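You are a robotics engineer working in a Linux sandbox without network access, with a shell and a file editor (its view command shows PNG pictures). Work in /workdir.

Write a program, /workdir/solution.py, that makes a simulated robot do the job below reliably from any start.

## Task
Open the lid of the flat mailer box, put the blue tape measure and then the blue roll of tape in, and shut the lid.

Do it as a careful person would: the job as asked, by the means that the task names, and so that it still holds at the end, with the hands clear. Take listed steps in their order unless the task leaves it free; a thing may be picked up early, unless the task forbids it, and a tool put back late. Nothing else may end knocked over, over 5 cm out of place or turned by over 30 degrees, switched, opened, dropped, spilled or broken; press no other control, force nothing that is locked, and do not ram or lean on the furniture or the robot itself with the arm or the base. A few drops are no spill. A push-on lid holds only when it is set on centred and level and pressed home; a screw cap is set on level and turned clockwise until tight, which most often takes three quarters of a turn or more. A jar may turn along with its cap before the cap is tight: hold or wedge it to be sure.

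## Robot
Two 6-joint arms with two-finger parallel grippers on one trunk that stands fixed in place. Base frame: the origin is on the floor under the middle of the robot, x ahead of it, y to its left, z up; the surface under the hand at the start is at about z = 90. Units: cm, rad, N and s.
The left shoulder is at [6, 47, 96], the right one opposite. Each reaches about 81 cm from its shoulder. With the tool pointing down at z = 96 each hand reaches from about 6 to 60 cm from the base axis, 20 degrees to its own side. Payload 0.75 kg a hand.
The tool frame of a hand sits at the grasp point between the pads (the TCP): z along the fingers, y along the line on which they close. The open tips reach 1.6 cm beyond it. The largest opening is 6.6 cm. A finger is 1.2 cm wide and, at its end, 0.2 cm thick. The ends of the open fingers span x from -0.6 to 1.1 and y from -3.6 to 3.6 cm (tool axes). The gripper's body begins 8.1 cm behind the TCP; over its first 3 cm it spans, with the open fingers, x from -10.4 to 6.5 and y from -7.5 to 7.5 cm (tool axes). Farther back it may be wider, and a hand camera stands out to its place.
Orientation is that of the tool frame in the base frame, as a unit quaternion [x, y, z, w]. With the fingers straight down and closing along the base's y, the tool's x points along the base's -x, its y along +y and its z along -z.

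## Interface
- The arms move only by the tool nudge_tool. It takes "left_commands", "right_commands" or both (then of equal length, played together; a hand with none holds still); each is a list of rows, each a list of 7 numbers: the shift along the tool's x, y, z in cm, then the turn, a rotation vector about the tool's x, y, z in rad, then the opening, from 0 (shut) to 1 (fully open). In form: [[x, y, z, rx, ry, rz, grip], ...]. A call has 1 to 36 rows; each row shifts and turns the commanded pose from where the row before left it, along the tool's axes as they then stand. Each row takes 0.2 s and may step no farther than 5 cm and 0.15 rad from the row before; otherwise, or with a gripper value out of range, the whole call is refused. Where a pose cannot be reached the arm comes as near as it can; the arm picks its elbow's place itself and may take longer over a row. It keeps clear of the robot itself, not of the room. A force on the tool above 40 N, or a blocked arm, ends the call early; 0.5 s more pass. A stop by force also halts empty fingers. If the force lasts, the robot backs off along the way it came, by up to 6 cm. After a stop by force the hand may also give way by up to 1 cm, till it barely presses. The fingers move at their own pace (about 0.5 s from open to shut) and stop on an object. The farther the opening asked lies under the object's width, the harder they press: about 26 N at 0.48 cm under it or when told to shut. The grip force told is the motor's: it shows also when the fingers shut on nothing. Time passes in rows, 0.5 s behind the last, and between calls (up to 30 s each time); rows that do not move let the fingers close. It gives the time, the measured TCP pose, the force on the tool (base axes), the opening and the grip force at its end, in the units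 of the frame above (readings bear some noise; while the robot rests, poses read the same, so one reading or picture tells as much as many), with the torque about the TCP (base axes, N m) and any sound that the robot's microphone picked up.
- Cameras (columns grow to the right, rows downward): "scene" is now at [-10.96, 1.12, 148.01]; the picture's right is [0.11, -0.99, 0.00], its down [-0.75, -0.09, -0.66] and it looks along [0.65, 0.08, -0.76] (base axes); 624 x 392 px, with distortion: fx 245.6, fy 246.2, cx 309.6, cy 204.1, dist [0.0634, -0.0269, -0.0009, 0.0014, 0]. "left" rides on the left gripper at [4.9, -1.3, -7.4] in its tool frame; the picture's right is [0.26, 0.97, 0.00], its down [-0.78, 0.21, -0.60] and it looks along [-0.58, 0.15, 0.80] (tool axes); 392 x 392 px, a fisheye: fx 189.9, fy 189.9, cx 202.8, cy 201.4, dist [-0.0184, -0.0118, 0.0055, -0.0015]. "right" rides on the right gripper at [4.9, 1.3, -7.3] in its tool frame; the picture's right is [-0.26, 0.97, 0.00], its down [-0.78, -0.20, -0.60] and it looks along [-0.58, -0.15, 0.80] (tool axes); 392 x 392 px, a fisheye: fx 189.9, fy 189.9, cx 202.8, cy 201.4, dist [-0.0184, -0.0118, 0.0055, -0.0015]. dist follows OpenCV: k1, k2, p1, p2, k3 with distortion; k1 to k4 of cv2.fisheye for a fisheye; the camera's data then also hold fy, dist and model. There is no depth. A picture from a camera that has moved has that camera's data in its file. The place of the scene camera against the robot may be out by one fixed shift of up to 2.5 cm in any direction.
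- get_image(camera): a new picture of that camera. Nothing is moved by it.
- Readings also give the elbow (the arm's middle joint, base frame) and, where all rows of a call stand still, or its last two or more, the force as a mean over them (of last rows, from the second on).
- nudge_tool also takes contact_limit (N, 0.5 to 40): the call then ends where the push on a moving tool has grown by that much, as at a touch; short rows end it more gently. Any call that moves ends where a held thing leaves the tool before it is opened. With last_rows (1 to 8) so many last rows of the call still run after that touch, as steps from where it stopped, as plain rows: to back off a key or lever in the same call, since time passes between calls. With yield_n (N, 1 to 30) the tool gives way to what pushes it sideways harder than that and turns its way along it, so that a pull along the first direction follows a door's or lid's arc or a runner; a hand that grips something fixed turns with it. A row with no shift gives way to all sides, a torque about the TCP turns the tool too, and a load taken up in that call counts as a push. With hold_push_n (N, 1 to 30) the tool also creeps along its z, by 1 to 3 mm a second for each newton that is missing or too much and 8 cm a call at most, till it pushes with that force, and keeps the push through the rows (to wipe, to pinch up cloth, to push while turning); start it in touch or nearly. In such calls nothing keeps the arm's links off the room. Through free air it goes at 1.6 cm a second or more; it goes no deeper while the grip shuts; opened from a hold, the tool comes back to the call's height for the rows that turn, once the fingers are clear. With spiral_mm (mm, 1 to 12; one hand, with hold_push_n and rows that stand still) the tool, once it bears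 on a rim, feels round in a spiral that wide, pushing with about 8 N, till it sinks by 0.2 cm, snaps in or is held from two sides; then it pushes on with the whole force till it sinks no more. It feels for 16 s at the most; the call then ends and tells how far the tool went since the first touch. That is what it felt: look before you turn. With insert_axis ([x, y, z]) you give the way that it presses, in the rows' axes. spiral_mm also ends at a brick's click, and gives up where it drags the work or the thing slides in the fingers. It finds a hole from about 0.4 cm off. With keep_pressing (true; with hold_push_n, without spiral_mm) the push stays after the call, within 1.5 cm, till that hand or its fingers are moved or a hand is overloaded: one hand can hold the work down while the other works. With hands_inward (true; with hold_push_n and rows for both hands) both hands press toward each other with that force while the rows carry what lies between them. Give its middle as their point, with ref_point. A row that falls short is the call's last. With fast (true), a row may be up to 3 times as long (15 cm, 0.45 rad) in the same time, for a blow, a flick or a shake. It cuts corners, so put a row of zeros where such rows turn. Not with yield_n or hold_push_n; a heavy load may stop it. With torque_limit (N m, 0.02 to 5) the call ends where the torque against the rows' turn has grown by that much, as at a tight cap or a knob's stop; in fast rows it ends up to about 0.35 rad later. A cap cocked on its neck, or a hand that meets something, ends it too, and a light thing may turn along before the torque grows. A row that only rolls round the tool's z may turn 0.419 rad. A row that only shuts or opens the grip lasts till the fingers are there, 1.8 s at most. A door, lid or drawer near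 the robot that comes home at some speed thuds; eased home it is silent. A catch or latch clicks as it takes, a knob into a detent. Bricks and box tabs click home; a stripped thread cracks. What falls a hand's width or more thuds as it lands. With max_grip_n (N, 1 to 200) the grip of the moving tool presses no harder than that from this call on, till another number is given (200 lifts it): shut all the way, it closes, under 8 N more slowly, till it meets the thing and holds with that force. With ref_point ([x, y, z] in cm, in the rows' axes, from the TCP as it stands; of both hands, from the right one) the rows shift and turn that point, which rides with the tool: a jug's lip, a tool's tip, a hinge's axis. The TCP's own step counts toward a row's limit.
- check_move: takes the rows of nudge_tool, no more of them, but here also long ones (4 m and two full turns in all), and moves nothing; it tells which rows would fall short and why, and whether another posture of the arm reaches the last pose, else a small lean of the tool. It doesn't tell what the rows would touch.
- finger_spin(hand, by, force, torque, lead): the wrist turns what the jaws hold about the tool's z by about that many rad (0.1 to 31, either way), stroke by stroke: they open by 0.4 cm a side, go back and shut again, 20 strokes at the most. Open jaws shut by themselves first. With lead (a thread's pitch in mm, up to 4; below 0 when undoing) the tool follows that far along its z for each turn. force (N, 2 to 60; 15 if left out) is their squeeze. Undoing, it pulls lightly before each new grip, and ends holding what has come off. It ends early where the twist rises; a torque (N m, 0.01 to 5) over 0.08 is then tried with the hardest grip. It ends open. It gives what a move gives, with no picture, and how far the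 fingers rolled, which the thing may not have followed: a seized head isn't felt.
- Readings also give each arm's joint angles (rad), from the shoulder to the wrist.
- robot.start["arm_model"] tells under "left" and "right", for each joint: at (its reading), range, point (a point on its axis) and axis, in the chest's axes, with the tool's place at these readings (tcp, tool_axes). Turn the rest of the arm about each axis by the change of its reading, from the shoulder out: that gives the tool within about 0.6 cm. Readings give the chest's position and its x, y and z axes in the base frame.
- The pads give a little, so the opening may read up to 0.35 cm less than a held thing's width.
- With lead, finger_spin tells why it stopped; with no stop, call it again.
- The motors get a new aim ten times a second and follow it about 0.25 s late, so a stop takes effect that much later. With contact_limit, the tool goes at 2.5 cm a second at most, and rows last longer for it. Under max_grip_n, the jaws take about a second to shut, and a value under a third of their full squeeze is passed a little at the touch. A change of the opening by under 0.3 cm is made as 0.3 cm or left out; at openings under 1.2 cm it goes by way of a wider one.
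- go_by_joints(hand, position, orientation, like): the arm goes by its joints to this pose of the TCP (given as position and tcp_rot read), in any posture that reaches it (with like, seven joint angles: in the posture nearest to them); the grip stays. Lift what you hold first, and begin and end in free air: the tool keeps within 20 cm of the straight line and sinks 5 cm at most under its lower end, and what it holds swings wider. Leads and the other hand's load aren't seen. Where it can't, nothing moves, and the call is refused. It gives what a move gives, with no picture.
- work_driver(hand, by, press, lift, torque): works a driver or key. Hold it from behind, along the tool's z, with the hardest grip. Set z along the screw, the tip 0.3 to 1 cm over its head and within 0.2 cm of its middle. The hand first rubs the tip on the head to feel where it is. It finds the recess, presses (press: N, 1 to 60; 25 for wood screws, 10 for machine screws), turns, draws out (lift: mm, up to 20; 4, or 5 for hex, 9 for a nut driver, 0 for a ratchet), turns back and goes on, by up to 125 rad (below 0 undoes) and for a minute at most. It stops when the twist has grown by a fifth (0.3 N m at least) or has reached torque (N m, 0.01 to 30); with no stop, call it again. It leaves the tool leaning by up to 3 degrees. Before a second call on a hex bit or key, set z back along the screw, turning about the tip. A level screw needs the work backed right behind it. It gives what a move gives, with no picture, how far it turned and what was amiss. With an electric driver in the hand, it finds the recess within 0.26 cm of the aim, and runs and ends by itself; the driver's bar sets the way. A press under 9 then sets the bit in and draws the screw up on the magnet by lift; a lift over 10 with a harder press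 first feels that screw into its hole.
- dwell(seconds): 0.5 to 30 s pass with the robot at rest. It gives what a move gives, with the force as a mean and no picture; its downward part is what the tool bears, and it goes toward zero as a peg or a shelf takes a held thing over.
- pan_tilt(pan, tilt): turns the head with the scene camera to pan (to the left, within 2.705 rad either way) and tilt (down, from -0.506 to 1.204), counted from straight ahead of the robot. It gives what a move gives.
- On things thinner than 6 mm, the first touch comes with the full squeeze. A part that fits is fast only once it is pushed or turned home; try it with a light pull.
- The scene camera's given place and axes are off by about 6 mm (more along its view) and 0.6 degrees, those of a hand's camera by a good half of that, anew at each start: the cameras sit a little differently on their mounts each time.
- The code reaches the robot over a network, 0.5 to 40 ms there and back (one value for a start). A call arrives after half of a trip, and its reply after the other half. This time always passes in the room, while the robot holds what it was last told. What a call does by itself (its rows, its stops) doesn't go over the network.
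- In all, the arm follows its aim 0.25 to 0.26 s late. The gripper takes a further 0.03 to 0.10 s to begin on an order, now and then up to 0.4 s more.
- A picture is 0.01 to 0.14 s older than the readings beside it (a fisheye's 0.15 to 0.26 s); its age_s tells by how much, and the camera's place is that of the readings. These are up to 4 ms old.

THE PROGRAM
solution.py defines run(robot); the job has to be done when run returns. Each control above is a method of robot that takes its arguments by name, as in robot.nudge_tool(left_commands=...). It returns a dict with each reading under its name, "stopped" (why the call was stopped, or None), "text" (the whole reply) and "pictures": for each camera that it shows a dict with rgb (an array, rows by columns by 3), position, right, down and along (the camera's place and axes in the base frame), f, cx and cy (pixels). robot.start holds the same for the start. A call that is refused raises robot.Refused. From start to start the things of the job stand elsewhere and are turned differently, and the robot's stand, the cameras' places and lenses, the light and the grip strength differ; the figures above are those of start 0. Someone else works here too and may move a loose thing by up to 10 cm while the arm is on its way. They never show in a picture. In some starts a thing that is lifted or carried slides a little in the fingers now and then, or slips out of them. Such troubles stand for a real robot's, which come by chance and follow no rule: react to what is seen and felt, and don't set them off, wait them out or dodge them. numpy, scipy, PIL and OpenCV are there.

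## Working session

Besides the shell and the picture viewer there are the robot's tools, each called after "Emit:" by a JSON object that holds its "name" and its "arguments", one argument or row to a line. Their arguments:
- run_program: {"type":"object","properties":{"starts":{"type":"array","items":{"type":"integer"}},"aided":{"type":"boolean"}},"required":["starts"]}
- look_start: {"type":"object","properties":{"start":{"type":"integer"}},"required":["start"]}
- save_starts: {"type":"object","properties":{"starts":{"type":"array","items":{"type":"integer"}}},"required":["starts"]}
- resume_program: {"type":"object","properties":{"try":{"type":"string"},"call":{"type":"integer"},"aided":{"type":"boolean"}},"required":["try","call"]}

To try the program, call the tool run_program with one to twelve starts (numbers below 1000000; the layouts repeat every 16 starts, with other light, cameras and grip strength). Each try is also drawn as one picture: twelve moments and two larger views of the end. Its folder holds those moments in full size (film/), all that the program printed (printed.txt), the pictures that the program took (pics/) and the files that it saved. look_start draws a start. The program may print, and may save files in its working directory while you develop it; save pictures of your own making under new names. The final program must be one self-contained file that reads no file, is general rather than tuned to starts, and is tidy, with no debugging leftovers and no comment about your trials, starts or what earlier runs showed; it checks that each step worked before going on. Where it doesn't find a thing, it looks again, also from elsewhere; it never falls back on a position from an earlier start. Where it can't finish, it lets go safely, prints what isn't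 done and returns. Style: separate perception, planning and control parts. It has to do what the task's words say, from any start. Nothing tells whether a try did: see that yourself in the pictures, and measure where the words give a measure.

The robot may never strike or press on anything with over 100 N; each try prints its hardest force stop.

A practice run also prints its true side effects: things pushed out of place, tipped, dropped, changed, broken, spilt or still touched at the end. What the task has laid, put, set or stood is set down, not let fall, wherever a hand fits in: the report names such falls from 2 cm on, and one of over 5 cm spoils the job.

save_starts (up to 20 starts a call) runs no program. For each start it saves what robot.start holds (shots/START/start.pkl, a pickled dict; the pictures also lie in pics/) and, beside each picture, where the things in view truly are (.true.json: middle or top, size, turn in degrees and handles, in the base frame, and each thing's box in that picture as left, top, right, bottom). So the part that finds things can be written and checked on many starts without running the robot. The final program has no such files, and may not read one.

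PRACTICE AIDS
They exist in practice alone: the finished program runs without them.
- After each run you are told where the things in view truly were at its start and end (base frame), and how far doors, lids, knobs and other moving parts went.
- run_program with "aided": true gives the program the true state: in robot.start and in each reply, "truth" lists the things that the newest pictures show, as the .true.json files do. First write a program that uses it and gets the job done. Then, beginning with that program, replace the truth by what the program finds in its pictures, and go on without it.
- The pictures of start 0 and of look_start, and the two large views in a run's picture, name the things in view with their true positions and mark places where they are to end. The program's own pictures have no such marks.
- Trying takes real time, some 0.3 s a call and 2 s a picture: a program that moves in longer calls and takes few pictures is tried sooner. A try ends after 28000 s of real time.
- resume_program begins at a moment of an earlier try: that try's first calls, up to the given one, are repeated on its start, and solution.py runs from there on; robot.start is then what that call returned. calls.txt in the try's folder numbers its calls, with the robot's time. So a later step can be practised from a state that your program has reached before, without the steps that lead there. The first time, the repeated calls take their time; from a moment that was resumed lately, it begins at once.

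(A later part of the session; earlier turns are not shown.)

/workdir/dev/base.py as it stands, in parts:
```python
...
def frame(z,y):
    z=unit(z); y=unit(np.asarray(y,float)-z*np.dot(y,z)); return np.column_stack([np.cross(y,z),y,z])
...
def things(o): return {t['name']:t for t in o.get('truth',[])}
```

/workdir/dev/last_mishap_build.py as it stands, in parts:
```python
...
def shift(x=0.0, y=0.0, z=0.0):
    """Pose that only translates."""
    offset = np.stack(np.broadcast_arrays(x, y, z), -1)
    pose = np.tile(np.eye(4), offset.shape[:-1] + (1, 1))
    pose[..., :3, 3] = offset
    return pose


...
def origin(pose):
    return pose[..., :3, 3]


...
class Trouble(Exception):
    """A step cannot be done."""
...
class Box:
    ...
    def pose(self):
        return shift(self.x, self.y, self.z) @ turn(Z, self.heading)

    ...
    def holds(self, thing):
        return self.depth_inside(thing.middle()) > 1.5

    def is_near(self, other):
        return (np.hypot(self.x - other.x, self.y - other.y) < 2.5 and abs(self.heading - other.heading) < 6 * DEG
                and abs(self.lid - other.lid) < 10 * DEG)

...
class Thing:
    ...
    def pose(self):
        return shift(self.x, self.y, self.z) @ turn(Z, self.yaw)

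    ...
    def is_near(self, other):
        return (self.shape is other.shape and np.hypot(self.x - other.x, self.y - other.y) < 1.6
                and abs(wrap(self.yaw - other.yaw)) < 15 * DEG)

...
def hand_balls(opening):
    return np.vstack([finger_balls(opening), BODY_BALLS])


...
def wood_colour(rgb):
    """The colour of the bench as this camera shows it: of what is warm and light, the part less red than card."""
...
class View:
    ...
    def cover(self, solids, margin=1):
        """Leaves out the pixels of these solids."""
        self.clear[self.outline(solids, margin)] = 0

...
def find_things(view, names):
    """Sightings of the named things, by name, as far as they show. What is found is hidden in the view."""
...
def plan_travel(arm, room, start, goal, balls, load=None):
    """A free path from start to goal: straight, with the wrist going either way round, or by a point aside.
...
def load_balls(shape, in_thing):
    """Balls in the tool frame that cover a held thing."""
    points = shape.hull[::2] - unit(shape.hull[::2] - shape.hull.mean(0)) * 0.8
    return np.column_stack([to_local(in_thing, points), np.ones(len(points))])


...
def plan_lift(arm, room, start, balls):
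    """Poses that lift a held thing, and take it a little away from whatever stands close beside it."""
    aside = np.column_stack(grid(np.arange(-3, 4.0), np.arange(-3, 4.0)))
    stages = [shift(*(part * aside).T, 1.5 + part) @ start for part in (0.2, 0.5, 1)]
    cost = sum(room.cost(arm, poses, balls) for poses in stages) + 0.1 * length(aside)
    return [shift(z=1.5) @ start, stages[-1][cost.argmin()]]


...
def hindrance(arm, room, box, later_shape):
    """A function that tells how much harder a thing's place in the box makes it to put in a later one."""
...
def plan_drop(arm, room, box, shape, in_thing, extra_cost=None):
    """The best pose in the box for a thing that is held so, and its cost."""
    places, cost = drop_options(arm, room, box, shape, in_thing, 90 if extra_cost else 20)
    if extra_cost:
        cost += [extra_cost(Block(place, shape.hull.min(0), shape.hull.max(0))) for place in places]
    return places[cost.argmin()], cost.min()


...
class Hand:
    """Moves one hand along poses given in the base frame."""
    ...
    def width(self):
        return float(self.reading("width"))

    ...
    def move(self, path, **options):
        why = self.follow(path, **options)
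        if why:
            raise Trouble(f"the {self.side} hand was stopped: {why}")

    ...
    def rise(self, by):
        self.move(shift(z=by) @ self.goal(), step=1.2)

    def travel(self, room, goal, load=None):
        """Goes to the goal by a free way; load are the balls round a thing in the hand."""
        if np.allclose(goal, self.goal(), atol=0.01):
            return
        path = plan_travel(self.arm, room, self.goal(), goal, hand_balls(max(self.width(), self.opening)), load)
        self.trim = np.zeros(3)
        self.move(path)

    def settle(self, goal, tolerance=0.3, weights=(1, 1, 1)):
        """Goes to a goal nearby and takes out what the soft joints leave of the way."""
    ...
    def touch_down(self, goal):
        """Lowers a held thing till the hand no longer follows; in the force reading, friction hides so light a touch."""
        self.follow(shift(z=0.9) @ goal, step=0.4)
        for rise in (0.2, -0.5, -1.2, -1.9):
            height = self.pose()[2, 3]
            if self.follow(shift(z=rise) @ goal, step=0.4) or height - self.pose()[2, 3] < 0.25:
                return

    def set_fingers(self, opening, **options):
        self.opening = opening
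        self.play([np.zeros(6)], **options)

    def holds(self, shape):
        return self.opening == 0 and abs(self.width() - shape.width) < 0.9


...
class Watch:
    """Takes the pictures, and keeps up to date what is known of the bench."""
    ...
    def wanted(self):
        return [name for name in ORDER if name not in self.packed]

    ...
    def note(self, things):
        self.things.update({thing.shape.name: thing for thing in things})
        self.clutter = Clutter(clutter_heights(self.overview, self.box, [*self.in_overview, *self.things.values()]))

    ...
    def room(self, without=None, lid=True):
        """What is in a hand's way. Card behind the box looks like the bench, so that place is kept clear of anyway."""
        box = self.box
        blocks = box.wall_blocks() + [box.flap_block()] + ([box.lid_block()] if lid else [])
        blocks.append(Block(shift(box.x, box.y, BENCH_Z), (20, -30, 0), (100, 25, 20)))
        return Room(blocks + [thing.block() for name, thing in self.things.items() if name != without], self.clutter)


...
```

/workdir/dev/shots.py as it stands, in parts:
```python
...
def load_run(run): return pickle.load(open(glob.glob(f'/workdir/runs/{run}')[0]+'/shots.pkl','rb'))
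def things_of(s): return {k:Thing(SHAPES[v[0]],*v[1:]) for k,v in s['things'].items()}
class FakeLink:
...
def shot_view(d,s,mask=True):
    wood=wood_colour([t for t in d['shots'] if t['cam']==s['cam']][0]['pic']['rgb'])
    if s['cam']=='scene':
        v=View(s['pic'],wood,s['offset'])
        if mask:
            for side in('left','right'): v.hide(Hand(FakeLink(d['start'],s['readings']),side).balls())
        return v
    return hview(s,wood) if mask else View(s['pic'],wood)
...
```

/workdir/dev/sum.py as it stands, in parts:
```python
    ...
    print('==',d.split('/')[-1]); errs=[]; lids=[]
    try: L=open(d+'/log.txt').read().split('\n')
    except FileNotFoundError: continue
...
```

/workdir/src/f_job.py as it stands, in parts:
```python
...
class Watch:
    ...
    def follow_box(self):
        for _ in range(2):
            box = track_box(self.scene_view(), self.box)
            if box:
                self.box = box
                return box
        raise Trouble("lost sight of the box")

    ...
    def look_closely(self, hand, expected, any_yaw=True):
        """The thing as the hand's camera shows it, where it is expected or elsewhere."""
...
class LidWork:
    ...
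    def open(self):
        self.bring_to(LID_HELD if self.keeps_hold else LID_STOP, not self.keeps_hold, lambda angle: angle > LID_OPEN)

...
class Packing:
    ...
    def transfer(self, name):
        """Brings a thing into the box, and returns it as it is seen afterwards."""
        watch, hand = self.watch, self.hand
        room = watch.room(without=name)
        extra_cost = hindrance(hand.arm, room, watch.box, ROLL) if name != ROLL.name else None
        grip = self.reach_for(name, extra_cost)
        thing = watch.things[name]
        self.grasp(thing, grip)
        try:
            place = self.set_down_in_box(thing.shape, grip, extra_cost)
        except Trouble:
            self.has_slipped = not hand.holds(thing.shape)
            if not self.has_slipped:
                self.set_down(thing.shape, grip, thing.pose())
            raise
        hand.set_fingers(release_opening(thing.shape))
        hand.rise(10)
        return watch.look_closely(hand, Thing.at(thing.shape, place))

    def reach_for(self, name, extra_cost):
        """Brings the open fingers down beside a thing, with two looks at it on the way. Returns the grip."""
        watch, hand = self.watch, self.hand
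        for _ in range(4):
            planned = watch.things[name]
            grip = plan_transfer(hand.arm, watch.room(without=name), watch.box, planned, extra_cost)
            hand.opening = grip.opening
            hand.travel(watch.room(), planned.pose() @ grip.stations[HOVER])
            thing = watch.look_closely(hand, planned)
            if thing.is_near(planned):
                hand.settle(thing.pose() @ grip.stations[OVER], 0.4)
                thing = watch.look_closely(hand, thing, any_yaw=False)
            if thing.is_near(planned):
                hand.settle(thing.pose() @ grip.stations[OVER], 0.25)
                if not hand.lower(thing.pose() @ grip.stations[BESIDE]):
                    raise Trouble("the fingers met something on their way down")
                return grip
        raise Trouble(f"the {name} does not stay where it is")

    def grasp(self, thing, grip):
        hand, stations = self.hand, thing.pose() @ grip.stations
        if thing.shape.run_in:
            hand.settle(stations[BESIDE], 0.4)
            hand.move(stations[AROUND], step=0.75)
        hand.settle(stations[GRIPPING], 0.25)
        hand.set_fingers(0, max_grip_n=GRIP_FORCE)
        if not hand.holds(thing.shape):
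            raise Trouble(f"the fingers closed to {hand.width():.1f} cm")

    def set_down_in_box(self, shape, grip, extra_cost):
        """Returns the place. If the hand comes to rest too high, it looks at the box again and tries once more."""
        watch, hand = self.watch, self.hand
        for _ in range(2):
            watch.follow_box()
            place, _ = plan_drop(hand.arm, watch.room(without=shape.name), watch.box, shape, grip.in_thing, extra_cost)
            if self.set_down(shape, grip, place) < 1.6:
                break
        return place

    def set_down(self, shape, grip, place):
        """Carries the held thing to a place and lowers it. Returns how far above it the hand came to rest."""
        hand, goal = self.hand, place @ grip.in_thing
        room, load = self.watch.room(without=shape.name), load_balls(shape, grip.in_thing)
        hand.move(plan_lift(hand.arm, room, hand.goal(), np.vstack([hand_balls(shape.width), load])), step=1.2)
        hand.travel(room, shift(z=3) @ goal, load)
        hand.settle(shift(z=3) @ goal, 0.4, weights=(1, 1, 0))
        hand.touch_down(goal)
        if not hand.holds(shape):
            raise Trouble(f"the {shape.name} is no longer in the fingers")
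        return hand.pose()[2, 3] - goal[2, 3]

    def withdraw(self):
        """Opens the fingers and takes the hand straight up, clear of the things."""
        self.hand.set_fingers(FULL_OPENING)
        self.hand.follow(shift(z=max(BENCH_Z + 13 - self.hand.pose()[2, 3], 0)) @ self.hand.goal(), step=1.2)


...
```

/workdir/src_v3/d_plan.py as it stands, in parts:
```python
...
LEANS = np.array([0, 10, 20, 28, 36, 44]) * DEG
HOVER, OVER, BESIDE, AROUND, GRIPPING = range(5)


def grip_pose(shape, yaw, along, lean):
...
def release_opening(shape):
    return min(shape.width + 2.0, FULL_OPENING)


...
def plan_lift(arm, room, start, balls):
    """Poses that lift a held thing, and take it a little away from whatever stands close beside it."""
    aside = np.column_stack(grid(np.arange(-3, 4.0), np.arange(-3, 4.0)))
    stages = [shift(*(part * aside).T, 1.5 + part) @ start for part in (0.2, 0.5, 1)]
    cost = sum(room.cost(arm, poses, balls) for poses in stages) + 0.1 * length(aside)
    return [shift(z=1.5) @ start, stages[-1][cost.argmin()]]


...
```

```bash
cd /workdir/dev && cat > t_low.py <<'E'
from shots import *
def state(d,i):
    s=d['shots'][i]; link=FakeLink(d['start'],s['readings']); hands=[Hand(link,k) for k in('left','right')]
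    w=Watch(link,hands); w.box=Box(**s['box']); w.things=things_of(s); w.packed=s['packed']
    j=max(k for k in range(i) if d['shots'][k]['tag']=='survey'); w.overview=shot_view(d,d['shots'][j])
    w.overview.cover([w.things[n] for n in w.packed],margin=5)
    w.in_overview=[x.thing for x in find_things(w.overview,w.wanted()).values()]; w.note([])
    return w,hands[0]
if __name__=='__main__':
  for run in sys.argv[1:]:
    d=load_run(run)
    for i,s in enumerate(d['shots']):
        if s['tag']=='follow_box' and 2<s['readings']['left_width']<6.5 and s['readings']['left_grasp_force']>8:
            w,h=state(d,i); name=w.wanted()[0]; t=w.things[name]; in_thing=np.linalg.inv(t.pose())@h.pose(); room=w.room(without=name)
            place,_=plan_drop(h.arm,room,w.box,t.shape,in_thing,hindrance(h.arm,room,w.box,ROLL) if name!=ROLL.name else None)
            load=load_balls(t.shape,in_thing)
            start=plan_lift(h.arm,room,h.pose(),np.vstack([hand_balls(t.shape.width),load]))[-1]; goal=shift(z=3)@place@in_thing
            path=plan_travel(h.arm,room,start,goal,hand_balls(h.width()),load)
            print(run,i,name,'z',round(t.z,1),'hand',origin(h.pose()),'goal',origin(goal)); print('   rise over grip',origin(path)[:,2]-h.pose()[2,3]); print('   y',origin(path)[:,1]);print('   x',origin(path)[:,0])
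E
python t_low.py 033_start101 026_start226; cd ..; for f in runs/02[456]_*/log.txt runs/033_*/log.txt; do awk -v f=$f '/ close /{z=$0} /fingers 0 /{g=z} /touch_down/{print f, "|", g, "|", $0}' $f | sed 's/runs\///; s/\/log.txt//; s/hand \[[^]]*\]//' | cut -c1-190; done
```

```text
033_start101 21 tape measure z 90.9 hand [43.04 18.57 96.02] goal [38.61  0.21 98.56]
   rise over grip [2.5  2.5  2.54 2.54 2.54 2.54 2.54 2.54 2.54 2.54 2.54 2.54 2.54 2.54 2.54 2.54 2.54 2.54 2.54 2.54 3.5  3.5  3.5  3.5  3.5  3.5  3.5  3.5  2.54 2.54 2.54 2.54 2.54 2.54 2.54 2.54 2.54 2.54 2.54]
   y [18.06 17.55 17.55 17.04 16.53 16.02 15.51 15.   14.49 13.98 13.47 12.96 12.45 11.94 11.43 10.92 10.41  9.9   9.39  8.88  8.88  8.37  7.86  7.35  6.84  6.33  5.82  5.31  5.31  4.8   4.29  3.78  3.27
  2.76  2.25  1.74  1.23  0.72  0.21]
   x [43.89 43.74 43.74 43.59 43.44 43.29 43.14 42.99 42.83 42.68 42.53 42.38 42.23 42.08 41.93 41.78 41.63 41.48 41.33 41.18 41.18 41.03 40.88 40.72 40.57 40.42 40.27 40.12 40.12 39.97 39.82 39.67 39.52
 39.37 39.22 39.07 38.92 38.77 38.61]
033_start101 26 tape measure z 91.0 hand [43.35 18.54 96.04] goal [39.23  0.2  98.39]
   rise over grip [2.5  2.5  2.5  3.35 3.35 3.35 3.35 3.35 3.35 3.35 3.35 3.35 3.35 3.35 3.35 3.35 3.35 3.35 3.35 3.35 3.35 3.35 3.35 3.35 3.35 3.35 3.35 3.35 3.35 2.5  2.5  2.5  2.5  2.5  2.5  2.35 2.35]
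   y [18.   17.46 16.92 16.92 16.38 15.84 15.3  14.77 14.23 13.69 13.15 12.61 12.07 11.53 10.99 10.45  9.91  9.37  8.83  8.29  7.75  7.22  6.68  6.14  5.6   5.06  4.52  3.98  3.44  3.44  2.9   2.36  1.82
  1.28  0.74  0.74  0.2 ]
   x [44.2  44.05 43.9  43.9  43.75 43.6  43.45 43.3  43.15 43.   42.84 42.69 42.54 42.39 42.24 42.09 41.94 41.79 41.64 41.49 41.34 41.19 41.04 40.89 40.74 40.59 40.44 40.29 40.13 40.13 39.98 39.83 39.68
 39.53 39.38 39.38 39.23]
033_start101 37 roll of tape z 90.7 hand [51.07 22.17 92.99] goal [49.42 -4.76 95.7 ]
   rise over grip [4.5  4.5  4.5  4.5  4.5  4.5  4.5  4.5  4.5  4.5  4.5  4.5  4.5  4.5  4.5  4.5  4.5  4.5  4.5  4.5  4.5  4.5  4.5  4.5  2.71 2.71 2.71]
   y [22.17 21.09 20.02 18.94 17.86 16.78 15.71 14.63 13.55 12.47 11.4  10.32  9.24  8.16  7.09  6.01  4.93  3.86  2.78  1.7   0.62 -0.45 -1.53 -2.61 -2.61 -3.69 -4.76]
   x [48.07 48.12 48.18 48.23 48.29 48.34 48.39 48.45 48.5  48.55 48.61 48.66 48.72 48.77 48.82 48.88 48.93 48.99 49.04 49.09 49.15 49.2  49.25 49.31 49.31 49.36 49.42]
026_start226 17 tape measure z 90.5 hand [46.14 20.65 95.34] goal [38.37 -4.17 98.21]
   rise over grip [4.5  4.5  4.5  4.5  4.5  4.5  4.5  4.5  4.5  4.5  4.5  4.5  4.5  4.5  4.5  4.5  4.5  4.5  4.5  4.5  4.5  4.5  4.5  4.5  4.5  4.5  3.5  3.5  3.5  2.87 2.87]
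   y [21.65 20.58 19.52 18.46 17.4  16.36 15.32 14.29 13.27 12.26 11.27 10.29  9.33  8.39  7.46  6.54  5.64  4.76  3.89  3.04  2.2   1.38  0.56 -0.24 -1.04 -1.82 -1.82 -2.61 -3.39 -3.39 -4.17]
   x [47.14 47.25 47.36 47.45 47.53 47.59 47.62 47.63 47.6  47.53 47.42 47.27 47.07 46.83 46.54 46.21 45.82 45.39 44.92 44.4  43.84 43.24 42.61 41.95 41.27 40.56 40.56 39.84 39.11 39.11 38.37]
026_start226 23 roll of tape z 89.8 hand [32.69 19.54 92.04] goal [46.51  0.08 95.67]
   rise over grip [4.5  4.5  4.5  4.5  4.5  4.5  4.5  4.5  4.5  4.5  4.5  4.5  4.5  4.5  4.5  4.5  3.63 3.63]
   y [19.54 19.68 19.77 19.75 19.59 19.24 18.66 17.84 16.76 15.41 13.8  11.94  9.86  7.59  5.17  2.66  2.66  0.08]
   x [32.69 35.46 38.16 40.72 43.06 45.14 46.91 48.33 49.38 50.06 50.36 50.32 49.97 49.35 48.52 47.55 47.55 46.51]
024_start209 | #37 s16 close tape [ 33.2  32.1  90.7 -59.3] err [-0.7  0.4  0.7  5.7]  | #52 s17 touch_down [ 0.2 -0.1  0.5] aim [-0.  -0.   0.2] [ 10.7 -11.7  13.3]
024_start209 | #74 s24 close roll [37.8 31.7 90.5  0. ] err [-0.6  0.3  0.5  0. ]  | #89 s25 touch_down [ 0.1 -0.2  0.3] aim [ 0.   0.  -0.5] [ 9.4 -8.7 16.1]
024_start217 | #41 s16 close tape [31.1 27.  90.3  8.7] err [-0.3 -0.3  0.3 -1.3]  | #52 s17 touch_down [ 0.2 -0.1  2.1] aim [ 0.  -0.   0.2] [ 6.9 -9.  17. ]
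024_start217 | #41 s16 close tape [31.1 27.  90.3  8.7] err [-0.3 -0.3  0.3 -1.3]  | #58 s18 touch_down [ 0.2 -0.1  2.1] aim [-0.  -0.   0.2] [  6.8 -10.9  17. ]
024_start217 | #96 s28 close roll [29.8 19.7 90.   0. ] err [-0.4 -0.  -0.   0. ]  | #112 s29 touch_down [ 0.3 -0.4 -0.1] aim [ 0.   0.  -1.9] [  7.8 -11.6  16.7]
024_start221 | #40 s16 close tape [ 34.4  28.   89.9 -54.4] err [-0.5  0.3 -0.1 -0.4]  | #54 s17 touch_down [ 0.3 -0.2 -0.6] aim [ 0.   0.  -1.2] [ 5.6 -9.4 11.6]
024_start221 | #70 s22 close roll [46.5 11.6 89.9  0. ] err [ 0.3  0.5 -0.1  0. ]  | #87 s23 touch_down [ 0.4 -0.2 -0.5] aim [-0.   0.  -1.2] [  7.5 -12.1  15.3]
024_start222 | #40 s16 close tape [28.9 27.2 90.4 43.7] err [ 0.2 -0.2  0.4  4.7]  | #51 s17 touch_down [ 0.2 -0.1  0.2] aim [0.  0.  0.2] [  7.3 -10.6  10.1]
024_start222 | #67 s22 close roll [38.9  5.8 89.8  0. ] err [ 0.  -0.4 -0.2  0. ]  | #85 s23 touch_down [ 0.4 -0.2 -0.2] aim [ 0.   0.  -1.2] [ 6.9 -8.7 11.9]
024_start223 | #53 s18 close tape [32.2 25.8 91.2 58.8] err [-0.   0.4  1.2  2.8]  | #68 s19 touch_down [ 0.3 -0.   1.8] aim [0.  0.  0.2] [ 13.5 -15.8  17. ]
024_start223 | #53 s18 close tape [32.2 25.8 91.2 58.8] err [-0.   0.4  1.2  2.8]  | #74 s20 touch_down [ 0.4 -0.1  1.5] aim [-0.  -0.   0.2] [ 14.6 -17.3  14.8]
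024_start223 | #89 s25 close roll [50.2 20.9 90.5  0. ] err [-0.1 -0.2  0.5  0. ]  | #104 s26 touch_down [ 0.3 -0.2  0.4] aim [ 0.  -0.  -1.2] [11.3 -9.2 10.8]
024_start229 | #41 s16 close tape [ 43.3  19.3  90.4 -81.5] err [ 0.7 -0.5  0.4  5.5]  | #58 s17 touch_down [-0.1  0.2 -0.3] aim [-0.   0.  -1.2] [ 11.8 -12.5  18.5]
024_start229 | #70 s21 close tape [ 43.7  19.4  90.4 -79.5] err [ 0.6 -0.5  0.4  5.5]  | #83 s22 touch_down [ 0.1 -0.1  0.5] aim [-0.  -0.   0.2] [ 12.4 -13.5  13.7]
024_start229 | #99 s27 close roll [50.3 22.5 90.4  0. ] err [-0.1 -0.6  0.4  0. ]  | #121 s28 touch_down [ 0.3 -0.2  0.3] aim [ 0.  -0.  -1.2] [ 10.6 -13.1  14.3]
026_start223 | #41 s16 close tape [32.1 25.7 91.  58.8] err [-0.1  0.3  1.   2.8]  | #56 s17 touch_down [ 0.5 -0.4  0.9] aim [0.  0.  0.2] [ 8.  -9.4 12.9]
026_start223 | #71 s22 close roll [50.2 20.9 90.5  0. ] err [-0.1 -0.2  0.5  0. ]  | #85 s23 touch_down [0.3 0.  0.3] aim [ 0.  -0.  -0.5] [ 3.9 -2.5 10.4]
026_start225 | #36 s16 close tape [ 33.6  31.8  90.8 -58.7] err [-0.3  0.1  0.8  6.3]  | #49 s17 touch_down [ 0.3 -0.2  1.4] aim [-0.   0.   0.2] [ 8.1 -9.2 17.7]
026_start225 | #71 s24 close roll [47.7 34.5 90.3  0. ] err [-0.6 -0.1  0.3  0. ]  | #90 s25 touch_down [ 0.2 -0.2  0.2] aim [ 0.   0.  -0.5] [ 6.1 -3.8  9.5]
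026_start226 | #40 s16 close tape [45.6 20.1 90.5 40.2] err [0.2 0.1 0.5 6.2]  | #52 s17 touch_down [ 0.2 -0.2  0.9] aim [0.  0.  0.2] [ 10.5 -12.5  15.4]
026_start226 | #66 s22 close roll [32.9 19.5 89.8  0. ] err [ 0.1 -0.  -0.2  0. ]  | #82 s23 touch_down [ 0.2 -0.3 -0.1] aim [ 0.   0.  -0.5] [ 4.4 -4.8 10.9]
026_start229 | #40 s16 close tape [43.3 19.3 90.5 99.2] err [ 0.7 -0.5  0.5  6.2]  | #55 s17 touch_down [ 0.  -0.1  0.5] aim [ 0.  -0.   0.2] [ 10.  -12.3  15.6]
026_start229 | #70 s22 close roll [50.3 22.5 90.5  0. ] err [-0.1 -0.6  0.5  0. ]  | #87 s23 touch_down [ 0.2 -0.1  0.3] aim [ 0.   0.  -0.5] [ 7.1 -7.  13.2]
033_start101 | #58 s20 close tape [43.  18.7 90.9 99.1] err [ 0.4 -1.1  0.9  6.1]  | #73 s21 touch_down [ 0.  -0.1  0.2] aim [ 0.   0.  -1.2] [ 10.2 -11.   22. ]
033_start101 | #85 s25 close tape [ 43.3  18.7  91.  -78.4] err [ 0.4 -1.2  1.   5.6]  | #98 s26 touch_down [-0.  -0.1  1.2] aim [0.  0.  0.2] [ 11.  -12.7  15.3]
033_start101 | #134 s36 close roll [51.5 22.3 90.7  0. ] err [-1.4 -0.5  0.7  0. ]  | #154 s37 touch_down [ 0.1 -0.3  0.6] aim [-0.  -0.  -1.2] [ 16.4 -13.1  13. ]
033_start96 | #57 s20 close tape [ 37.3  35.6  90.3 -21.2] err [-0.2 -0.4  0.3  1.8]  | #73 s21 touch_down [ 0.1 -0.1  0.3] aim [-0.   0.  -0.5] [  9.1 -11.7  17. ]
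033_start96 | #88 s26 close roll [34.4 21.6 90.   0. ] err [-0.3 -0.5 -0.   0. ]  | #104 s27 touch_down [ 0.4 -0.2 -0.2] aim [-0.   0.  -1.2] [  6.2 -10.   17.5]
033_start97 | #114 s33 close tapeL [  34.9   26.2   90.1 -128.2] err [ -0.1  -0.8   0.1 -10.2]  | #130 s34 touch_down [ 0.5 -0.1  0. ] aim [ 0.  -0.  -0.5] [ 6.6 -9.6 12.3]
033_start97 | #145 s39 close roll [43.8 31.4 90.1  0. ] err [-0.1 -0.3  0.1  0. ]  | #159 s40 touch_down [ 0.6 -0.2 -0.2] aim [ 0.  -0.  -1.2] [ 7.5 -8.5 16.5]
033_start98 | #66 s22 close tapeL [42.8 21.8 90.2 38.1] err [-0.3 -0.4  0.2  4.1]  | #86 s23 touch_down [0.  0.  0.5] aim [0.  0.  0.2] [10.2 -9.8 15.4]
033_start98 | #101 s28 close roll [32.9 19.4 90.4  0. ] err [ 0.1 -0.1  0.4  0. ]  | #117 s29 touch_down [ 0.2 -0.1  0.1] aim [ 0.   0.  -0.5] [ 6.  -5.7 10.1]
033_start99 | #59 s20 close tape [44.6 36.1 90.9 -4.8] err [-1.  -1.1  0.9 -1.8]  | #74 s21 touch_down [0.3 0.1 0.6] aim [0.  0.  0.2] [  9.2 -13.3  15.4]
033_start99 | #89 s26 close roll [31.3 34.7 90.5  0. ] err [-0.7 -0.2  0.5  0. ]  | #102 s27 touch_down [-0.  -0.   0.2] aim [-0.   0.   0.2] [  6.9 -16.1  15.5]
```

```bash
cd /workdir && cp -r src src_v4 && grep -A3 "touch_down" runs/024_start217/log.txt runs/024_start223/log.txt | grep " box " | cut -c1-150; python - <<'E'
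import re
p='/workdir/src/f_job.py'; s=open(p).read()
old=s[s.index("        self.grasp(thing, grip)\n"):s.index("    def reach_for(")]
new='''        held = self.grasp(thing, grip)
        try:
            place = self.set_down_in_box(thing.shape, held, extra_cost)
        except Trouble:
            self.has_slipped = not hand.holds(thing.shape)
            if not self.has_slipped:
                self.set_down(thing.shape, held, replace(thing, z=BENCH_Z).pose())
            raise
        hand.set_fingers(release_opening(thing.shape))
        hand.rise(10)
        return watch.look_closely(hand, Thing.at(thing.shape, place))

'''
s=s.replace(old,new)
old=s[s.index("    def grasp(self"):s.index("    def withdraw(")]
new='''    def grasp(self, thing, grip):
        """Returns the tool's pose in the thing's frame. Its height there counts from the bench, on which the thing stands."""
        hand, stations = self.hand, thing.pose() @ grip.stations
        if thing.shape.run_in:
            hand.settle(stations[BESIDE], 0.4)
            hand.move(stations[AROUND], step=0.75)
        hand.settle(stations[GRIPPING], 0.25)
        hand.set_fingers(0, max_grip_n=GRIP_FORCE)
        if not hand.holds(thing.shape):
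            raise Trouble(f"the fingers closed to {hand.width():.1f} cm")
        return shift(z=thing.z - BENCH_Z) @ grip.in_thing

    def set_down_in_box(self, shape, held, extra_cost):
        """Returns the place. If the hand comes to rest too high, or the box has moved meanwhile, it tries once more."""
        watch, hand = self.watch, self.hand
        watch.follow_box()
        for _ in range(2):
            box = watch.box
            place, _ = plan_drop(hand.arm, watch.room(without=shape.name), box, shape, held, extra_cost)
            height = self.set_down(shape, held, place)
            if watch.follow_box().is_near(box) and height < 1.6:
                break
        return place

    def set_down(self, shape, held, place):
        """Carries the held thing to a place and lowers it. Returns how far above it the hand came to rest."""
        hand, goal = self.hand, place @ held
        room, load = self.watch.room(without=shape.name), load_balls(shape, held)
        hand.move(plan_lift(hand.arm, room, hand.goal(), np.vstack([hand_balls(shape.width), load])), step=1.2)
        hand.travel(room, shift(z=CARRY_HEIGHT) @ goal, load)
        hand.settle(shift(z=CARRY_HEIGHT) @ goal, 0.4, weights=(1, 1, 0))
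        hand.touch_down(goal)
        if not hand.holds(shape):
            raise Trouble(f"the {shape.name} is no longer in the fingers")
        return hand.pose()[2, 3] - goal[2, 3]

'''
s=s.replace(old,new); open(p,'w').write(s)
p='/workdir/src/d_plan.py'; s=open(p).read()
s=s.replace('''HOVER, OVER, BESIDE, AROUND, GRIPPING = range(5)
''','''HOVER, OVER, BESIDE, AROUND, GRIPPING = range(5)
CARRY_HEIGHT = 4.0    # the least at which a thing in a sagging hand clears the edge of the box's floor
''')
s=s.replace("stages = [shift(*(part * aside).T, 1.5 + part) @ start for part in (0.2, 0.5, 1)]","stages = [shift(*(part * aside).T, 1.5 + part * (CARRY_HEIGHT - 1.5)) @ start for part in (0.2, 0.5, 1)]")
open(p,'w').write(s)
E
diff -r src src_v4 | head -90
```

```text
runs/024_start217/log.txt-#53 s18 box [ 43.3 -16.1  -7.  150. ] err [0.  0.1 1.  0. ]
runs/024_start217/log.txt-#65 s20 box [ 43.3 -16.1  -7.  150. ] err [0.  0.2 1.  0. ]
runs/024_start223/log.txt-#69 s20 box [ 49.6 -20.1 -12.  150. ] err [-0.3 -0.5  0.   0. ]
runs/024_start223/log.txt-#81 s22 box [ 49.2 -19.8 -11.4 149.5] err [-0.5 -0.4 -0.4 -0.5]
diff -r src/d_plan.py src_v4/d_plan.py
311d310
< CARRY_HEIGHT = 4.0    # the least at which a thing in a sagging hand clears the edge of the box's floor
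379c378
<     stages = [shift(*(part * aside).T, 1.5 + part * (CARRY_HEIGHT - 1.5)) @ start for part in (0.2, 0.5, 1)]
---
>     stages = [shift(*(part * aside).T, 1.5 + part) @ start for part in (0.2, 0.5, 1)]
diff -r src/f_job.py src_v4/f_job.py
218c218
<         held = self.grasp(thing, grip)
---
>         self.grasp(thing, grip)
220c220
<             place = self.set_down_in_box(thing.shape, held, extra_cost)
---
>             place = self.set_down_in_box(thing.shape, grip, extra_cost)
224c224
<                 self.set_down(thing.shape, held, replace(thing, z=BENCH_Z).pose())
---
>                 self.set_down(thing.shape, grip, thing.pose())
250d249
<         """Returns the tool's pose in the thing's frame. Its height there counts from the bench, on which the thing stands."""
259d257
<         return shift(z=thing.z - BENCH_Z) @ grip.in_thing
261,262c259,260
<     def set_down_in_box(self, shape, held, extra_cost):
<         """Returns the place. If the hand comes to rest too high, or the box has moved meanwhile, it tries once more."""
---
>     def set_down_in_box(self, shape, grip, extra_cost):
>         """Returns the place. If the hand comes to rest too high, it looks at the box again and tries once more."""
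264d261
<         watch.follow_box()
266,269c263,265
<             box = watch.box
<             place, _ = plan_drop(hand.arm, watch.room(without=shape.name), box, shape, held, extra_cost)
<             height = self.set_down(shape, held, place)
<             if watch.follow_box().is_near(box) and height < 1.6:
---
>             watch.follow_box()
>             place, _ = plan_drop(hand.arm, watch.room(without=shape.name), watch.box, shape, grip.in_thing, extra_cost)
>             if self.set_down(shape, grip, place) < 1.6:
273c269
<     def set_down(self, shape, held, place):
---
>     def set_down(self, shape, grip, place):
275,276c271,272
<         hand, goal = self.hand, place @ held
<         room, load = self.watch.room(without=shape.name), load_balls(shape, held)
---
>         hand, goal = self.hand, place @ grip.in_thing
>         room, load = self.watch.room(without=shape.name), load_balls(shape, grip.in_thing)
278,279c274,275
<         hand.travel(room, shift(z=CARRY_HEIGHT) @ goal, load)
<         hand.settle(shift(z=CARRY_HEIGHT) @ goal, 0.4, weights=(1, 1, 0))
---
>         hand.travel(room, shift(z=3) @ goal, load)
>         hand.settle(shift(z=3) @ goal, 0.4, weights=(1, 1, 0))
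```

```bash
cd /workdir/dev && cat > lying.py <<'E'
from shots import *
import os
def cases():
    out=[]
    for p in sorted(glob.glob('/workdir/runs/*/shots.pkl')):
        run=p.split('/')[-2]
        try: d=pickle.load(open(p,'rb'))
        except Exception as e: continue
        if not isinstance(d,dict) or 'shots' not in d: continue
        for i,s in enumerate(d['shots']):
            t=s.get('truth',{}); t=t.get('tape measure') if isinstance(t,dict) else None
            if t and t['tilt']>60 and 'tape measure' in s.get('seen',[]) and s['tag'] in('look_closely','survey','look_round') and 'tape measure' not in s.get('packed',()):
                out.append((run,i,d,s,t))
    return out
if __name__=='__main__':
    C=cases(); keep=[]
    for run,i,d,s,t in C:
        print(run,i,s['cam'],s['tag'],t['centre'],t['yaw'],t['tilt'],np.round(s['pic']['position'],1))
        wood=wood_colour([u for u in d['shots'] if u['cam']==s['cam']][0]['pic']['rgb'])
        keep.append(dict(run=run,i=i,s=s,t=t,wood=wood,start={k:v for k,v in d['start'].items() if k!='pictures'}))
    pickle.dump(keep,open('lying.pkl','wb'))
E
python lying.py
```

```text
007_start8 22 left look_closely [33.6, -12.7, 93.7] 75.0 155 [ 36.2  -0.8 107.1]
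015_start12 1 scene survey [31.3, 15.1, 91.6] -130.0 90 [-10.5   0.  148.6]
015_start12 3 scene survey [31.3, 15.1, 91.6] -130.0 90 [-10.5   0.  148.6]
015_start12 4 left look_closely [31.3, 15.1, 91.6] -130.0 90 [ 20.6  25.3 105.6]
015_start12 5 left look_closely [31.3, 15.1, 91.6] -130.0 90 [ 37.7  27.  106.4]
015_start12 6 left look_closely [31.3, 15.1, 91.6] -130.0 90 [ 37.1  24.6 102.2]
015_start12 11 scene survey [31.5, 23.0, 93.4] 126.0 103 [-10.5   0.  148.6]
015_start12 12 left look_closely [31.5, 23.0, 93.4] 126.0 103 [ 24.7  28.2 109.9]
015_start12 13 left look_closely [31.5, 23.0, 93.4] 126.0 103 [ 25.1  28.1 105.2]
015_start12 17 left look_closely [30.8, -4.9, 93.8] 84.0 103 [ 30.1   3.5 110.3]
016_start37 19 scene survey [39.1, 20.1, 91.6] 97.0 90 [-10.5   0.  148.6]
016_start37 20 left look_closely [39.1, 20.1, 91.6] 97.0 90 [ 34.4  31.5 107.2]
016_start37 21 left look_closely [39.1, 20.1, 91.6] 97.0 90 [ 35.7  30.2 101.6]
016_start37 23 scene survey [38.2, 17.5, 91.6] 109.0 90 [-10.5   0.  148.6]
016_start37 24 left look_closely [38.2, 17.5, 91.6] 109.0 90 [ 32.5  29.8 105.8]
016_start37 25 left look_closely [38.2, 17.5, 91.6] 109.0 90 [ 32.2  27.4 100.7]
016_start37 27 left look_closely [47.3, -0.4, 92.0] 139.0 90 [ 38.5   4.9 104.5]
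029_start308 1 scene survey [36.3, 31.9, 91.6] -66.0 90 [-10.5  -0.  148.6]
029_start308 2 left look_closely [36.3, 31.9, 91.6] -66.0 90 [ 32.6  34.5 108.8]
029_start308 3 left look_closely [30.2, 25.4, 91.6] -65.0 90 [ 32.3  34.1 103.7]
029_start308 4 left look_closely [28.0, 22.7, 91.6] -68.0 90 [ 26.1  27.2 102.1]
029_start308 7 left look_closely [28.4, 23.1, 91.6] -63.0 90 [ 25.9  27.2 107.2]
029_start308 8 left look_closely [28.4, 23.1, 91.6] -63.0 90 [ 24.2  25.1 103.7]
029_start308 9 left look_closely [28.6, 22.9, 91.6] -64.0 90 [ 24.3  25.  102. ]
029_start308 12 left look_closely [30.0, 25.0, 91.6] -61.0 90 [ 26.9  27.6 107.2]
029_start308 13 left look_closely [30.0, 25.0, 91.6] -61.0 90 [ 28.8  29.4 103.8]
029_start308 14 left look_closely [30.1, 25.0, 91.6] -62.0 90 [ 28.7  29.4 102.2]
029_start308 17 left look_closely [32.6, 25.3, 91.6] -64.0 90 [ 26.   23.5 107.4]
029_start308 18 left look_closely [32.6, 25.3, 91.6] -64.0 90 [ 28.3  24.2 103.6]
029_start308 19 left look_closely [32.8, 25.0, 91.6] -64.0 90 [ 28.3  24.2 102. ]
030_start308 1 scene survey [36.3, 31.9, 91.6] -66.0 90 [-10.5  -0.  148.6]
030_start308 2 left survey [36.3, 31.9, 91.6] -66.0 90 [ 32.4  37.3 108.8]
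030_start308 3 left survey [30.2, 25.4, 91.6] -65.0 90 [ 32.8  37.4 103.7]
030_start308 4 left survey [30.2, 25.4, 91.6] -65.0 90 [ 24.8  30.  107.9]
030_start308 5 left survey [30.2, 25.4, 91.6] -65.0 90 [ 26.7  30.5 103.7]
030_start308 6 left survey [30.2, 25.4, 91.6] -65.0 90 [ 23.1  28.9 103.1]
030_start308 7 left survey [30.2, 25.4, 91.6] -65.0 90 [ 23.1  29.1 100.8]
030_start308 8 left survey [31.2, 25.6, 91.6] -73.0 90 [ 24.4  29.9 100.4]
030_start308 9 left survey [31.8, 25.6, 91.6] -74.0 90 [28.  31.2 99.7]
031_start308 1 scene survey [36.3, 31.9, 91.6] -66.0 90 [-10.5  -0.  148.6]
031_start308 3 scene survey [36.3, 31.9, 91.6] -66.0 90 [-10.5  -0.  148.6]
031_start308 4 left look_closely [36.3, 31.9, 91.6] -66.0 90 [ 26.1  40.2 107. ]
031_start308 5 left look_closely [30.2, 25.4, 91.6] -65.0 90 [ 28.   40.2 101.6]
031_start308 7 scene survey [30.2, 25.4, 91.6] -65.0 90 [-10.5  -0.  148.6]
031_start308 8 left look_closely [30.2, 25.4, 91.6] -65.0 90 [ 19.8  33.3 107. ]
031_start308 9 left look_closely [30.2, 25.4, 91.6] -65.0 90 [ 21.8  33.3 101.6]
031_start308 14 scene survey [36.8, 29.2, 91.6] -124.0 90 [-10.5  -0.  148.6]
031_start308 15 left look_closely [36.8, 29.2, 91.6] -124.0 90 [ 41.2  42.5 107. ]
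031_start308 16 left look_closely [36.8, 29.2, 91.6] -124.0 90 [ 39.4  41.  101.4]
031_start308 21 scene survey [36.6, 35.4, 91.6] -63.0 90 [-10.5  -0.  148.6]
031_start308 22 left look_closely [36.6, 35.4, 91.6] -63.0 90 [ 25.9  43.2 107.1]
031_start308 23 left look_closely [36.6, 35.4, 91.6] -63.0 90 [ 27.7  43.  101.5]
031_start308 26 scene survey [35.7, 34.7, 91.6] -35.0 90 [-10.5  -0.  148.6]
031_start308 27 left look_closely [35.7, 34.7, 91.6] -35.0 90 [ 23.9  38.5 106.9]
031_start308 28 left look_closely [35.7, 34.7, 91.6] -35.0 90 [ 24.6  37.4 101.7]
031_start308 33 scene survey [32.4, 35.1, 91.6] -14.0 90 [-10.5  -0.  148.6]
031_start308 34 left look_closely [32.4, 35.1, 91.6] -14.0 90 [ 20.6  31.8 106.9]
031_start308 35 left look_closely [32.4, 35.1, 91.6] -14.0 90 [ 20.9  33.2 101.7]
031_start308 40 scene survey [32.1, 38.9, 91.6] -70.0 90 [-10.5  -0.  148.6]
031_start308 41 left look_closely [32.1, 38.9, 91.6] -70.0 90 [ 23.2  48.2 106.6]
031_start308 42 left look_closely [32.1, 38.9, 91.6] -70.0 90 [ 24.3  48.  101.2]
031_start308 47 scene survey [39.5, 28.5, 91.6] -131.0 90 [-10.5  -0.  148.6]
031_start308 48 left look_closely [39.5, 28.5, 91.6] -131.0 90 [ 29.4  22.4 107. ]
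031_start308 49 left look_closely [39.5, 28.5, 91.6] -131.0 90 [ 30.6  21.2 101.6]
031_start308 52 scene survey [40.1, 30.4, 91.6] -118.0 90 [-10.5  -0.  148.6]
031_start308 53 left look_closely [40.1, 30.4, 91.6] -118.0 90 [ 30.5  23.2 107.4]
031_start308 54 left look_closely [40.1, 30.4, 91.6] -118.0 90 [ 32.4  21.7 101.8]
031_start308 59 scene survey [42.3, 37.3, 91.6] -114.0 90 [-10.5  -0.  148.6]
031_start308 60 left look_closely [42.3, 37.3, 91.6] -114.0 90 [ 33.7  29.5 107.3]
031_start308 61 left look_closely [42.3, 37.3, 91.6] -114.0 90 [ 35.2  28.4 101.7]
032_start308 1 scene survey [36.3, 31.9, 91.6] -66.0 90 [-10.5  -0.  148.6]
032_start308 3 scene survey [36.3, 31.9, 91.6] -66.0 90 [-10.5  -0.  148.6]
032_start308 4 left look_closely [36.3, 31.9, 91.6] -66.0 90 [ 25.8  39.8 107. ]
032_start308 5 left look_closely [30.2, 25.4, 91.6] -65.0 90 [ 28.2  40.3 101.3]
032_start308 7 scene survey [30.2, 25.4, 91.6] -65.0 90 [-10.5  -0.  148.6]
032_start308 8 left look_closely [30.2, 25.4, 91.6] -65.0 90 [ 19.7  33.3 107. ]
032_start308 9 left look_closely [30.2, 25.4, 91.6] -65.0 90 [ 21.6  33.  101.5]
032_start308 14 scene survey [37.3, 30.4, 91.6] -129.0 90 [-10.5  -0.  148.6]
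032_start308 15 left look_closely [37.3, 30.4, 91.6] -129.0 90 [ 26.4  24.4 107.3]
032_start308 16 left look_closely [37.3, 30.4, 91.6] -129.0 90 [ 28.6  22.5 101.6]
032_start308 17 left look_closely [37.3, 30.4, 91.6] -129.0 90 [ 38.2  43.6 106.7]
032_start308 18 left look_closely [37.3, 30.4, 91.6] -129.0 90 [ 40.9  42.1 101.4]
032_start308 23 scene survey [36.6, 35.9, 91.6] -64.0 90 [-10.5  -0.  148.6]
032_start308 24 left look_closely [36.6, 35.9, 91.6] -64.0 90 [ 26.2  44.  107. ]
032_start308 25 left look_closely [36.6, 35.9, 91.6] -64.0 90 [ 27.8  43.8 101.5]
032_start308 30 scene survey [36.1, 36.7, 91.6] -67.0 90 [-10.5  -0.  148.6]
032_start308 31 left look_closely [36.1, 36.7, 91.6] -67.0 90 [ 25.7  44.9 107. ]
032_start308 32 left look_closely [36.1, 36.7, 91.6] -67.0 90 [ 27.9  45.3 101.4]
032_start308 37 scene survey [31.4, 34.6, 91.6] -53.0 90 [-10.5  -0.  148.6]
032_start308 38 left look_closely [31.4, 34.6, 91.6] -53.0 90 [ 19.9  40.6 106.7]
032_start308 39 left look_closely [31.4, 34.6, 91.6] -53.0 90 [ 21.5  40.8 101.6]
032_start308 42 scene survey [30.8, 35.0, 91.6] -56.0 90 [-10.5  -0.  148.6]
032_start308 43 left look_closely [30.8, 35.0, 91.6] -56.0 90 [ 21.5  40.5 108. ]
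032_start308 44 left look_closely [30.8, 35.0, 91.6] -56.0 90 [ 21.7  40.4 102.6]
032_start308 47 scene survey [30.7, 35.3, 91.6] -50.0 90 [-10.5  -0.  148.6]
032_start308 48 left look_closely [30.7, 35.3, 91.6] -50.0 90 [ 21.   40.  107.9]
032_start308 49 left look_closely [30.7, 35.3, 91.6] -50.0 90 [ 21.1  39.7 102.6]
032_start308 54 scene survey [41.2, 32.2, 91.6] -3.0 90 [-10.5  -0.  148.6]
032_start308 55 left look_closely [41.2, 32.2, 91.6] -3.0 90 [ 30.5  26.6 107.1]
032_start308 56 left look_closely [41.2, 32.2, 91.6] -3.0 90 [ 30.4  27.6 101.6]
032_start308 61 scene survey [42.8, 35.6, 91.6] -4.0 90 [-10.5  -0.  148.6]
032_start308 62 left look_closely [42.8, 35.6, 91.6] -4.0 90 [ 31.9  30.4 107. ]
032_start308 63 left look_closely [42.8, 35.6, 91.6] -4.0 90 [ 31.9  31.5 101.7]
032_start308 68 scene survey [32.0, 32.3, 91.6] -12.0 90 [-10.5  -0.  148.6]
032_start308 69 left look_closely [32.0, 32.3, 91.6] -12.0 90 [ 19.7  31.6 106.7]
032_start308 70 left look_closely [32.0, 32.3, 91.6] -12.0 90 [ 20.7  30.  101.9]
032_start308 75 scene survey [38.7, 30.4, 91.6] -55.0 90 [-10.5  -0.  148.6]
032_start308 76 left look_closely [38.7, 30.4, 91.6] -55.0 90 [ 28.4  37.5 106.8]
032_start308 77 left look_closely [38.7, 30.4, 91.6] -55.0 90 [ 28.7  36.2 101.5]
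033_start105 19 scene survey [30.6, 30.6, 91.6] 10.0 90 [-10.5  -0.  148.6]
033_start105 20 left look_closely [30.6, 30.6, 91.6] 10.0 90 [ 45.3  32.8 104.1]
033_start105 21 left look_closely [30.6, 30.6, 91.6] 10.0 90 [ 43.6  30.5 100.4]
033_start105 23 scene survey [26.5, 30.1, 91.6] 52.0 90 [-10.5  -0.  148.6]
033_start105 24 left look_closely [26.5, 30.1, 91.6] 52.0 90 [ 39.4  39.7 102.6]
033_start105 25 left look_closely [26.5, 30.1, 91.6] 52.0 90 [ 11.   35.  104.5]
033_start105 26 left look_closely [26.5, 30.1, 91.6] 52.0 90 [ 38.9  40.6 103.3]
033_start105 27 left look_closely [26.5, 30.1, 91.6] 52.0 90 [35.8 40.8 98.7]
033_start105 28 left look_closely [26.5, 30.1, 91.6] 52.0 90 [ 34.9  44.5 102.7]
033_start105 30 scene survey [26.5, 30.1, 91.6] 52.0 90 [-10.5  -0.  148.6]
033_start105 31 left look_closely [26.5, 30.1, 91.6] 52.0 90 [ 39.3  39.6 102.6]
033_start105 32 left look_closely [26.5, 30.1, 91.6] 52.0 90 [ 10.8  34.4 104.4]
033_start105 33 left look_closely [26.5, 30.1, 91.6] 52.0 90 [ 38.6  40.7 103. ]
033_start105 34 left look_closely [26.5, 30.1, 91.6] 52.0 90 [ 10.8  34.4 104.5]
033_start105 36 scene survey [26.5, 30.1, 91.6] 52.0 90 [-10.5  -0.  148.6]
033_start105 37 left look_closely [26.5, 30.1, 91.6] 52.0 90 [ 39.5  39.4 102.6]
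033_start105 38 left look_closely [26.5, 30.1, 91.6] 52.0 90 [ 10.8  34.4 104.6]
033_start105 39 left look_closely [26.5, 30.1, 91.6] 52.0 90 [ 39.1  40.1 103.4]
033_start105 40 left look_closely [26.5, 30.1, 91.6] 52.0 90 [35.2 41.1 98.5]
033_start105 41 left look_closely [26.5, 30.1, 91.6] 52.0 90 [ 33.3  45.1 102.7]
033_start105 43 scene survey [26.5, 30.1, 91.6] 52.0 90 [-10.5  -0.  148.6]
033_start105 44 left look_closely [26.5, 30.1, 91.6] 52.0 90 [ 39.3  39.7 102.8]
033_start105 45 left look_closely [26.5, 30.1, 91.6] 52.0 90 [ 10.7  33.9 104.5]
033_start105 46 left look_closely [26.5, 30.1, 91.6] 52.0 90 [ 39.   40.2 103.1]
033_start105 47 left look_closely [26.5, 30.1, 91.6] 52.0 90 [ 10.8  34.  104.5]
033_start105 49 scene survey [26.5, 30.1, 91.6] 52.0 90 [-10.5  -0.  148.6]
033_start105 50 left look_closely [26.5, 30.1, 91.6] 52.0 90 [ 39.6  39.  102.7]
033_start105 51 left look_closely [26.5, 30.1, 91.6] 52.0 90 [ 10.9  34.6 104.6]
033_start105 52 left look_closely [26.5, 30.1, 91.6] 52.0 90 [ 38.7  40.6 103.4]
033_start105 53 left look_closely [26.5, 30.1, 91.6] 52.0 90 [35.7 40.8 98.7]
033_start105 54 left look_closely [26.5, 30.1, 91.6] 52.0 90 [ 34.8  44.1 102.7]
033_start105 56 scene survey [26.5, 30.1, 91.6] 52.0 90 [-10.5  -0.  148.6]
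033_start105 57 left look_closely [26.5, 30.1, 91.6] 52.0 90 [ 39.2  39.7 102.6]
033_start105 58 left look_closely [26.5, 30.1, 91.6] 52.0 90 [ 10.5  32.6 104.5]
033_start105 59 left look_closely [26.5, 30.1, 91.6] 52.0 90 [ 38.5  40.7 103.1]
033_start105 60 left look_closely [26.5, 30.1, 91.6] 52.0 90 [34.7 41.4 98.6]
033_start105 61 left look_closely [26.5, 30.1, 91.6] 52.0 90 [ 34.6  44.6 102.9]
033_start97 19 scene survey [36.1, 32.7, 91.6] 118.0 90 [-10.5  -0.  148.6]
033_start97 20 left look_closely [36.1, 32.7, 91.6] 118.0 90 [ 25.4  42.3 105.8]
033_start97 21 left look_closely [36.1, 32.7, 91.6] 118.0 90 [ 26.4  40.  100.7]
033_start97 24 scene survey [34.1, 31.2, 91.6] 92.0 90 [-10.5  -0.  148.6]
033_start97 25 left look_closely [34.1, 31.2, 91.6] 92.0 90 [ 28.5  45.  105.9]
033_start97 26 left look_closely [34.1, 31.2, 91.6] 92.0 90 [ 27.6  41.4 100.7]
033_start97 28 scene survey [35.0, 27.0, 91.6] 62.0 90 [-10.5  -0.  148.6]
033_start97 29 left look_closely [35.0, 27.0, 91.6] 62.0 90 [ 24.3  36.8 105.7]
033_start97 30 left look_closely [35.0, 27.0, 91.6] 62.0 90 [ 35.4  40.9 105.4]
033_start97 31 left look_closely [35.0, 27.0, 91.6] 62.0 90 [ 25.4  25.2 108.4]
033_start97 32 left look_closely [35.0, 27.0, 91.6] 62.0 90 [ 35.8  41.6 105.5]
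033_start97 33 left look_closely [35.0, 27.0, 91.6] 62.0 90 [ 34.9  39.  100.7]
033_start97 35 left look_closely [42.9, -3.8, 92.0] 111.0 90 [ 37.    3.6 106.1]
033_start98 19 scene survey [43.1, 22.2, 91.6] -146.0 90 [-10.5  -0.  148.6]
033_start98 20 left look_closely [43.1, 22.2, 91.6] -146.0 90 [ 35.9  14.9 106.9]
033_start98 21 left look_closely [43.1, 22.2, 91.6] -146.0 90 [ 53.3  28.1 107.3]
033_start98 22 left look_closely [43.1, 22.2, 91.6] -146.0 90 [ 52.6  26.4 103.1]
033_start98 24 left look_closely [38.7, 1.8, 92.0] -85.0 90 [ 38.6   9.9 110. ]
```

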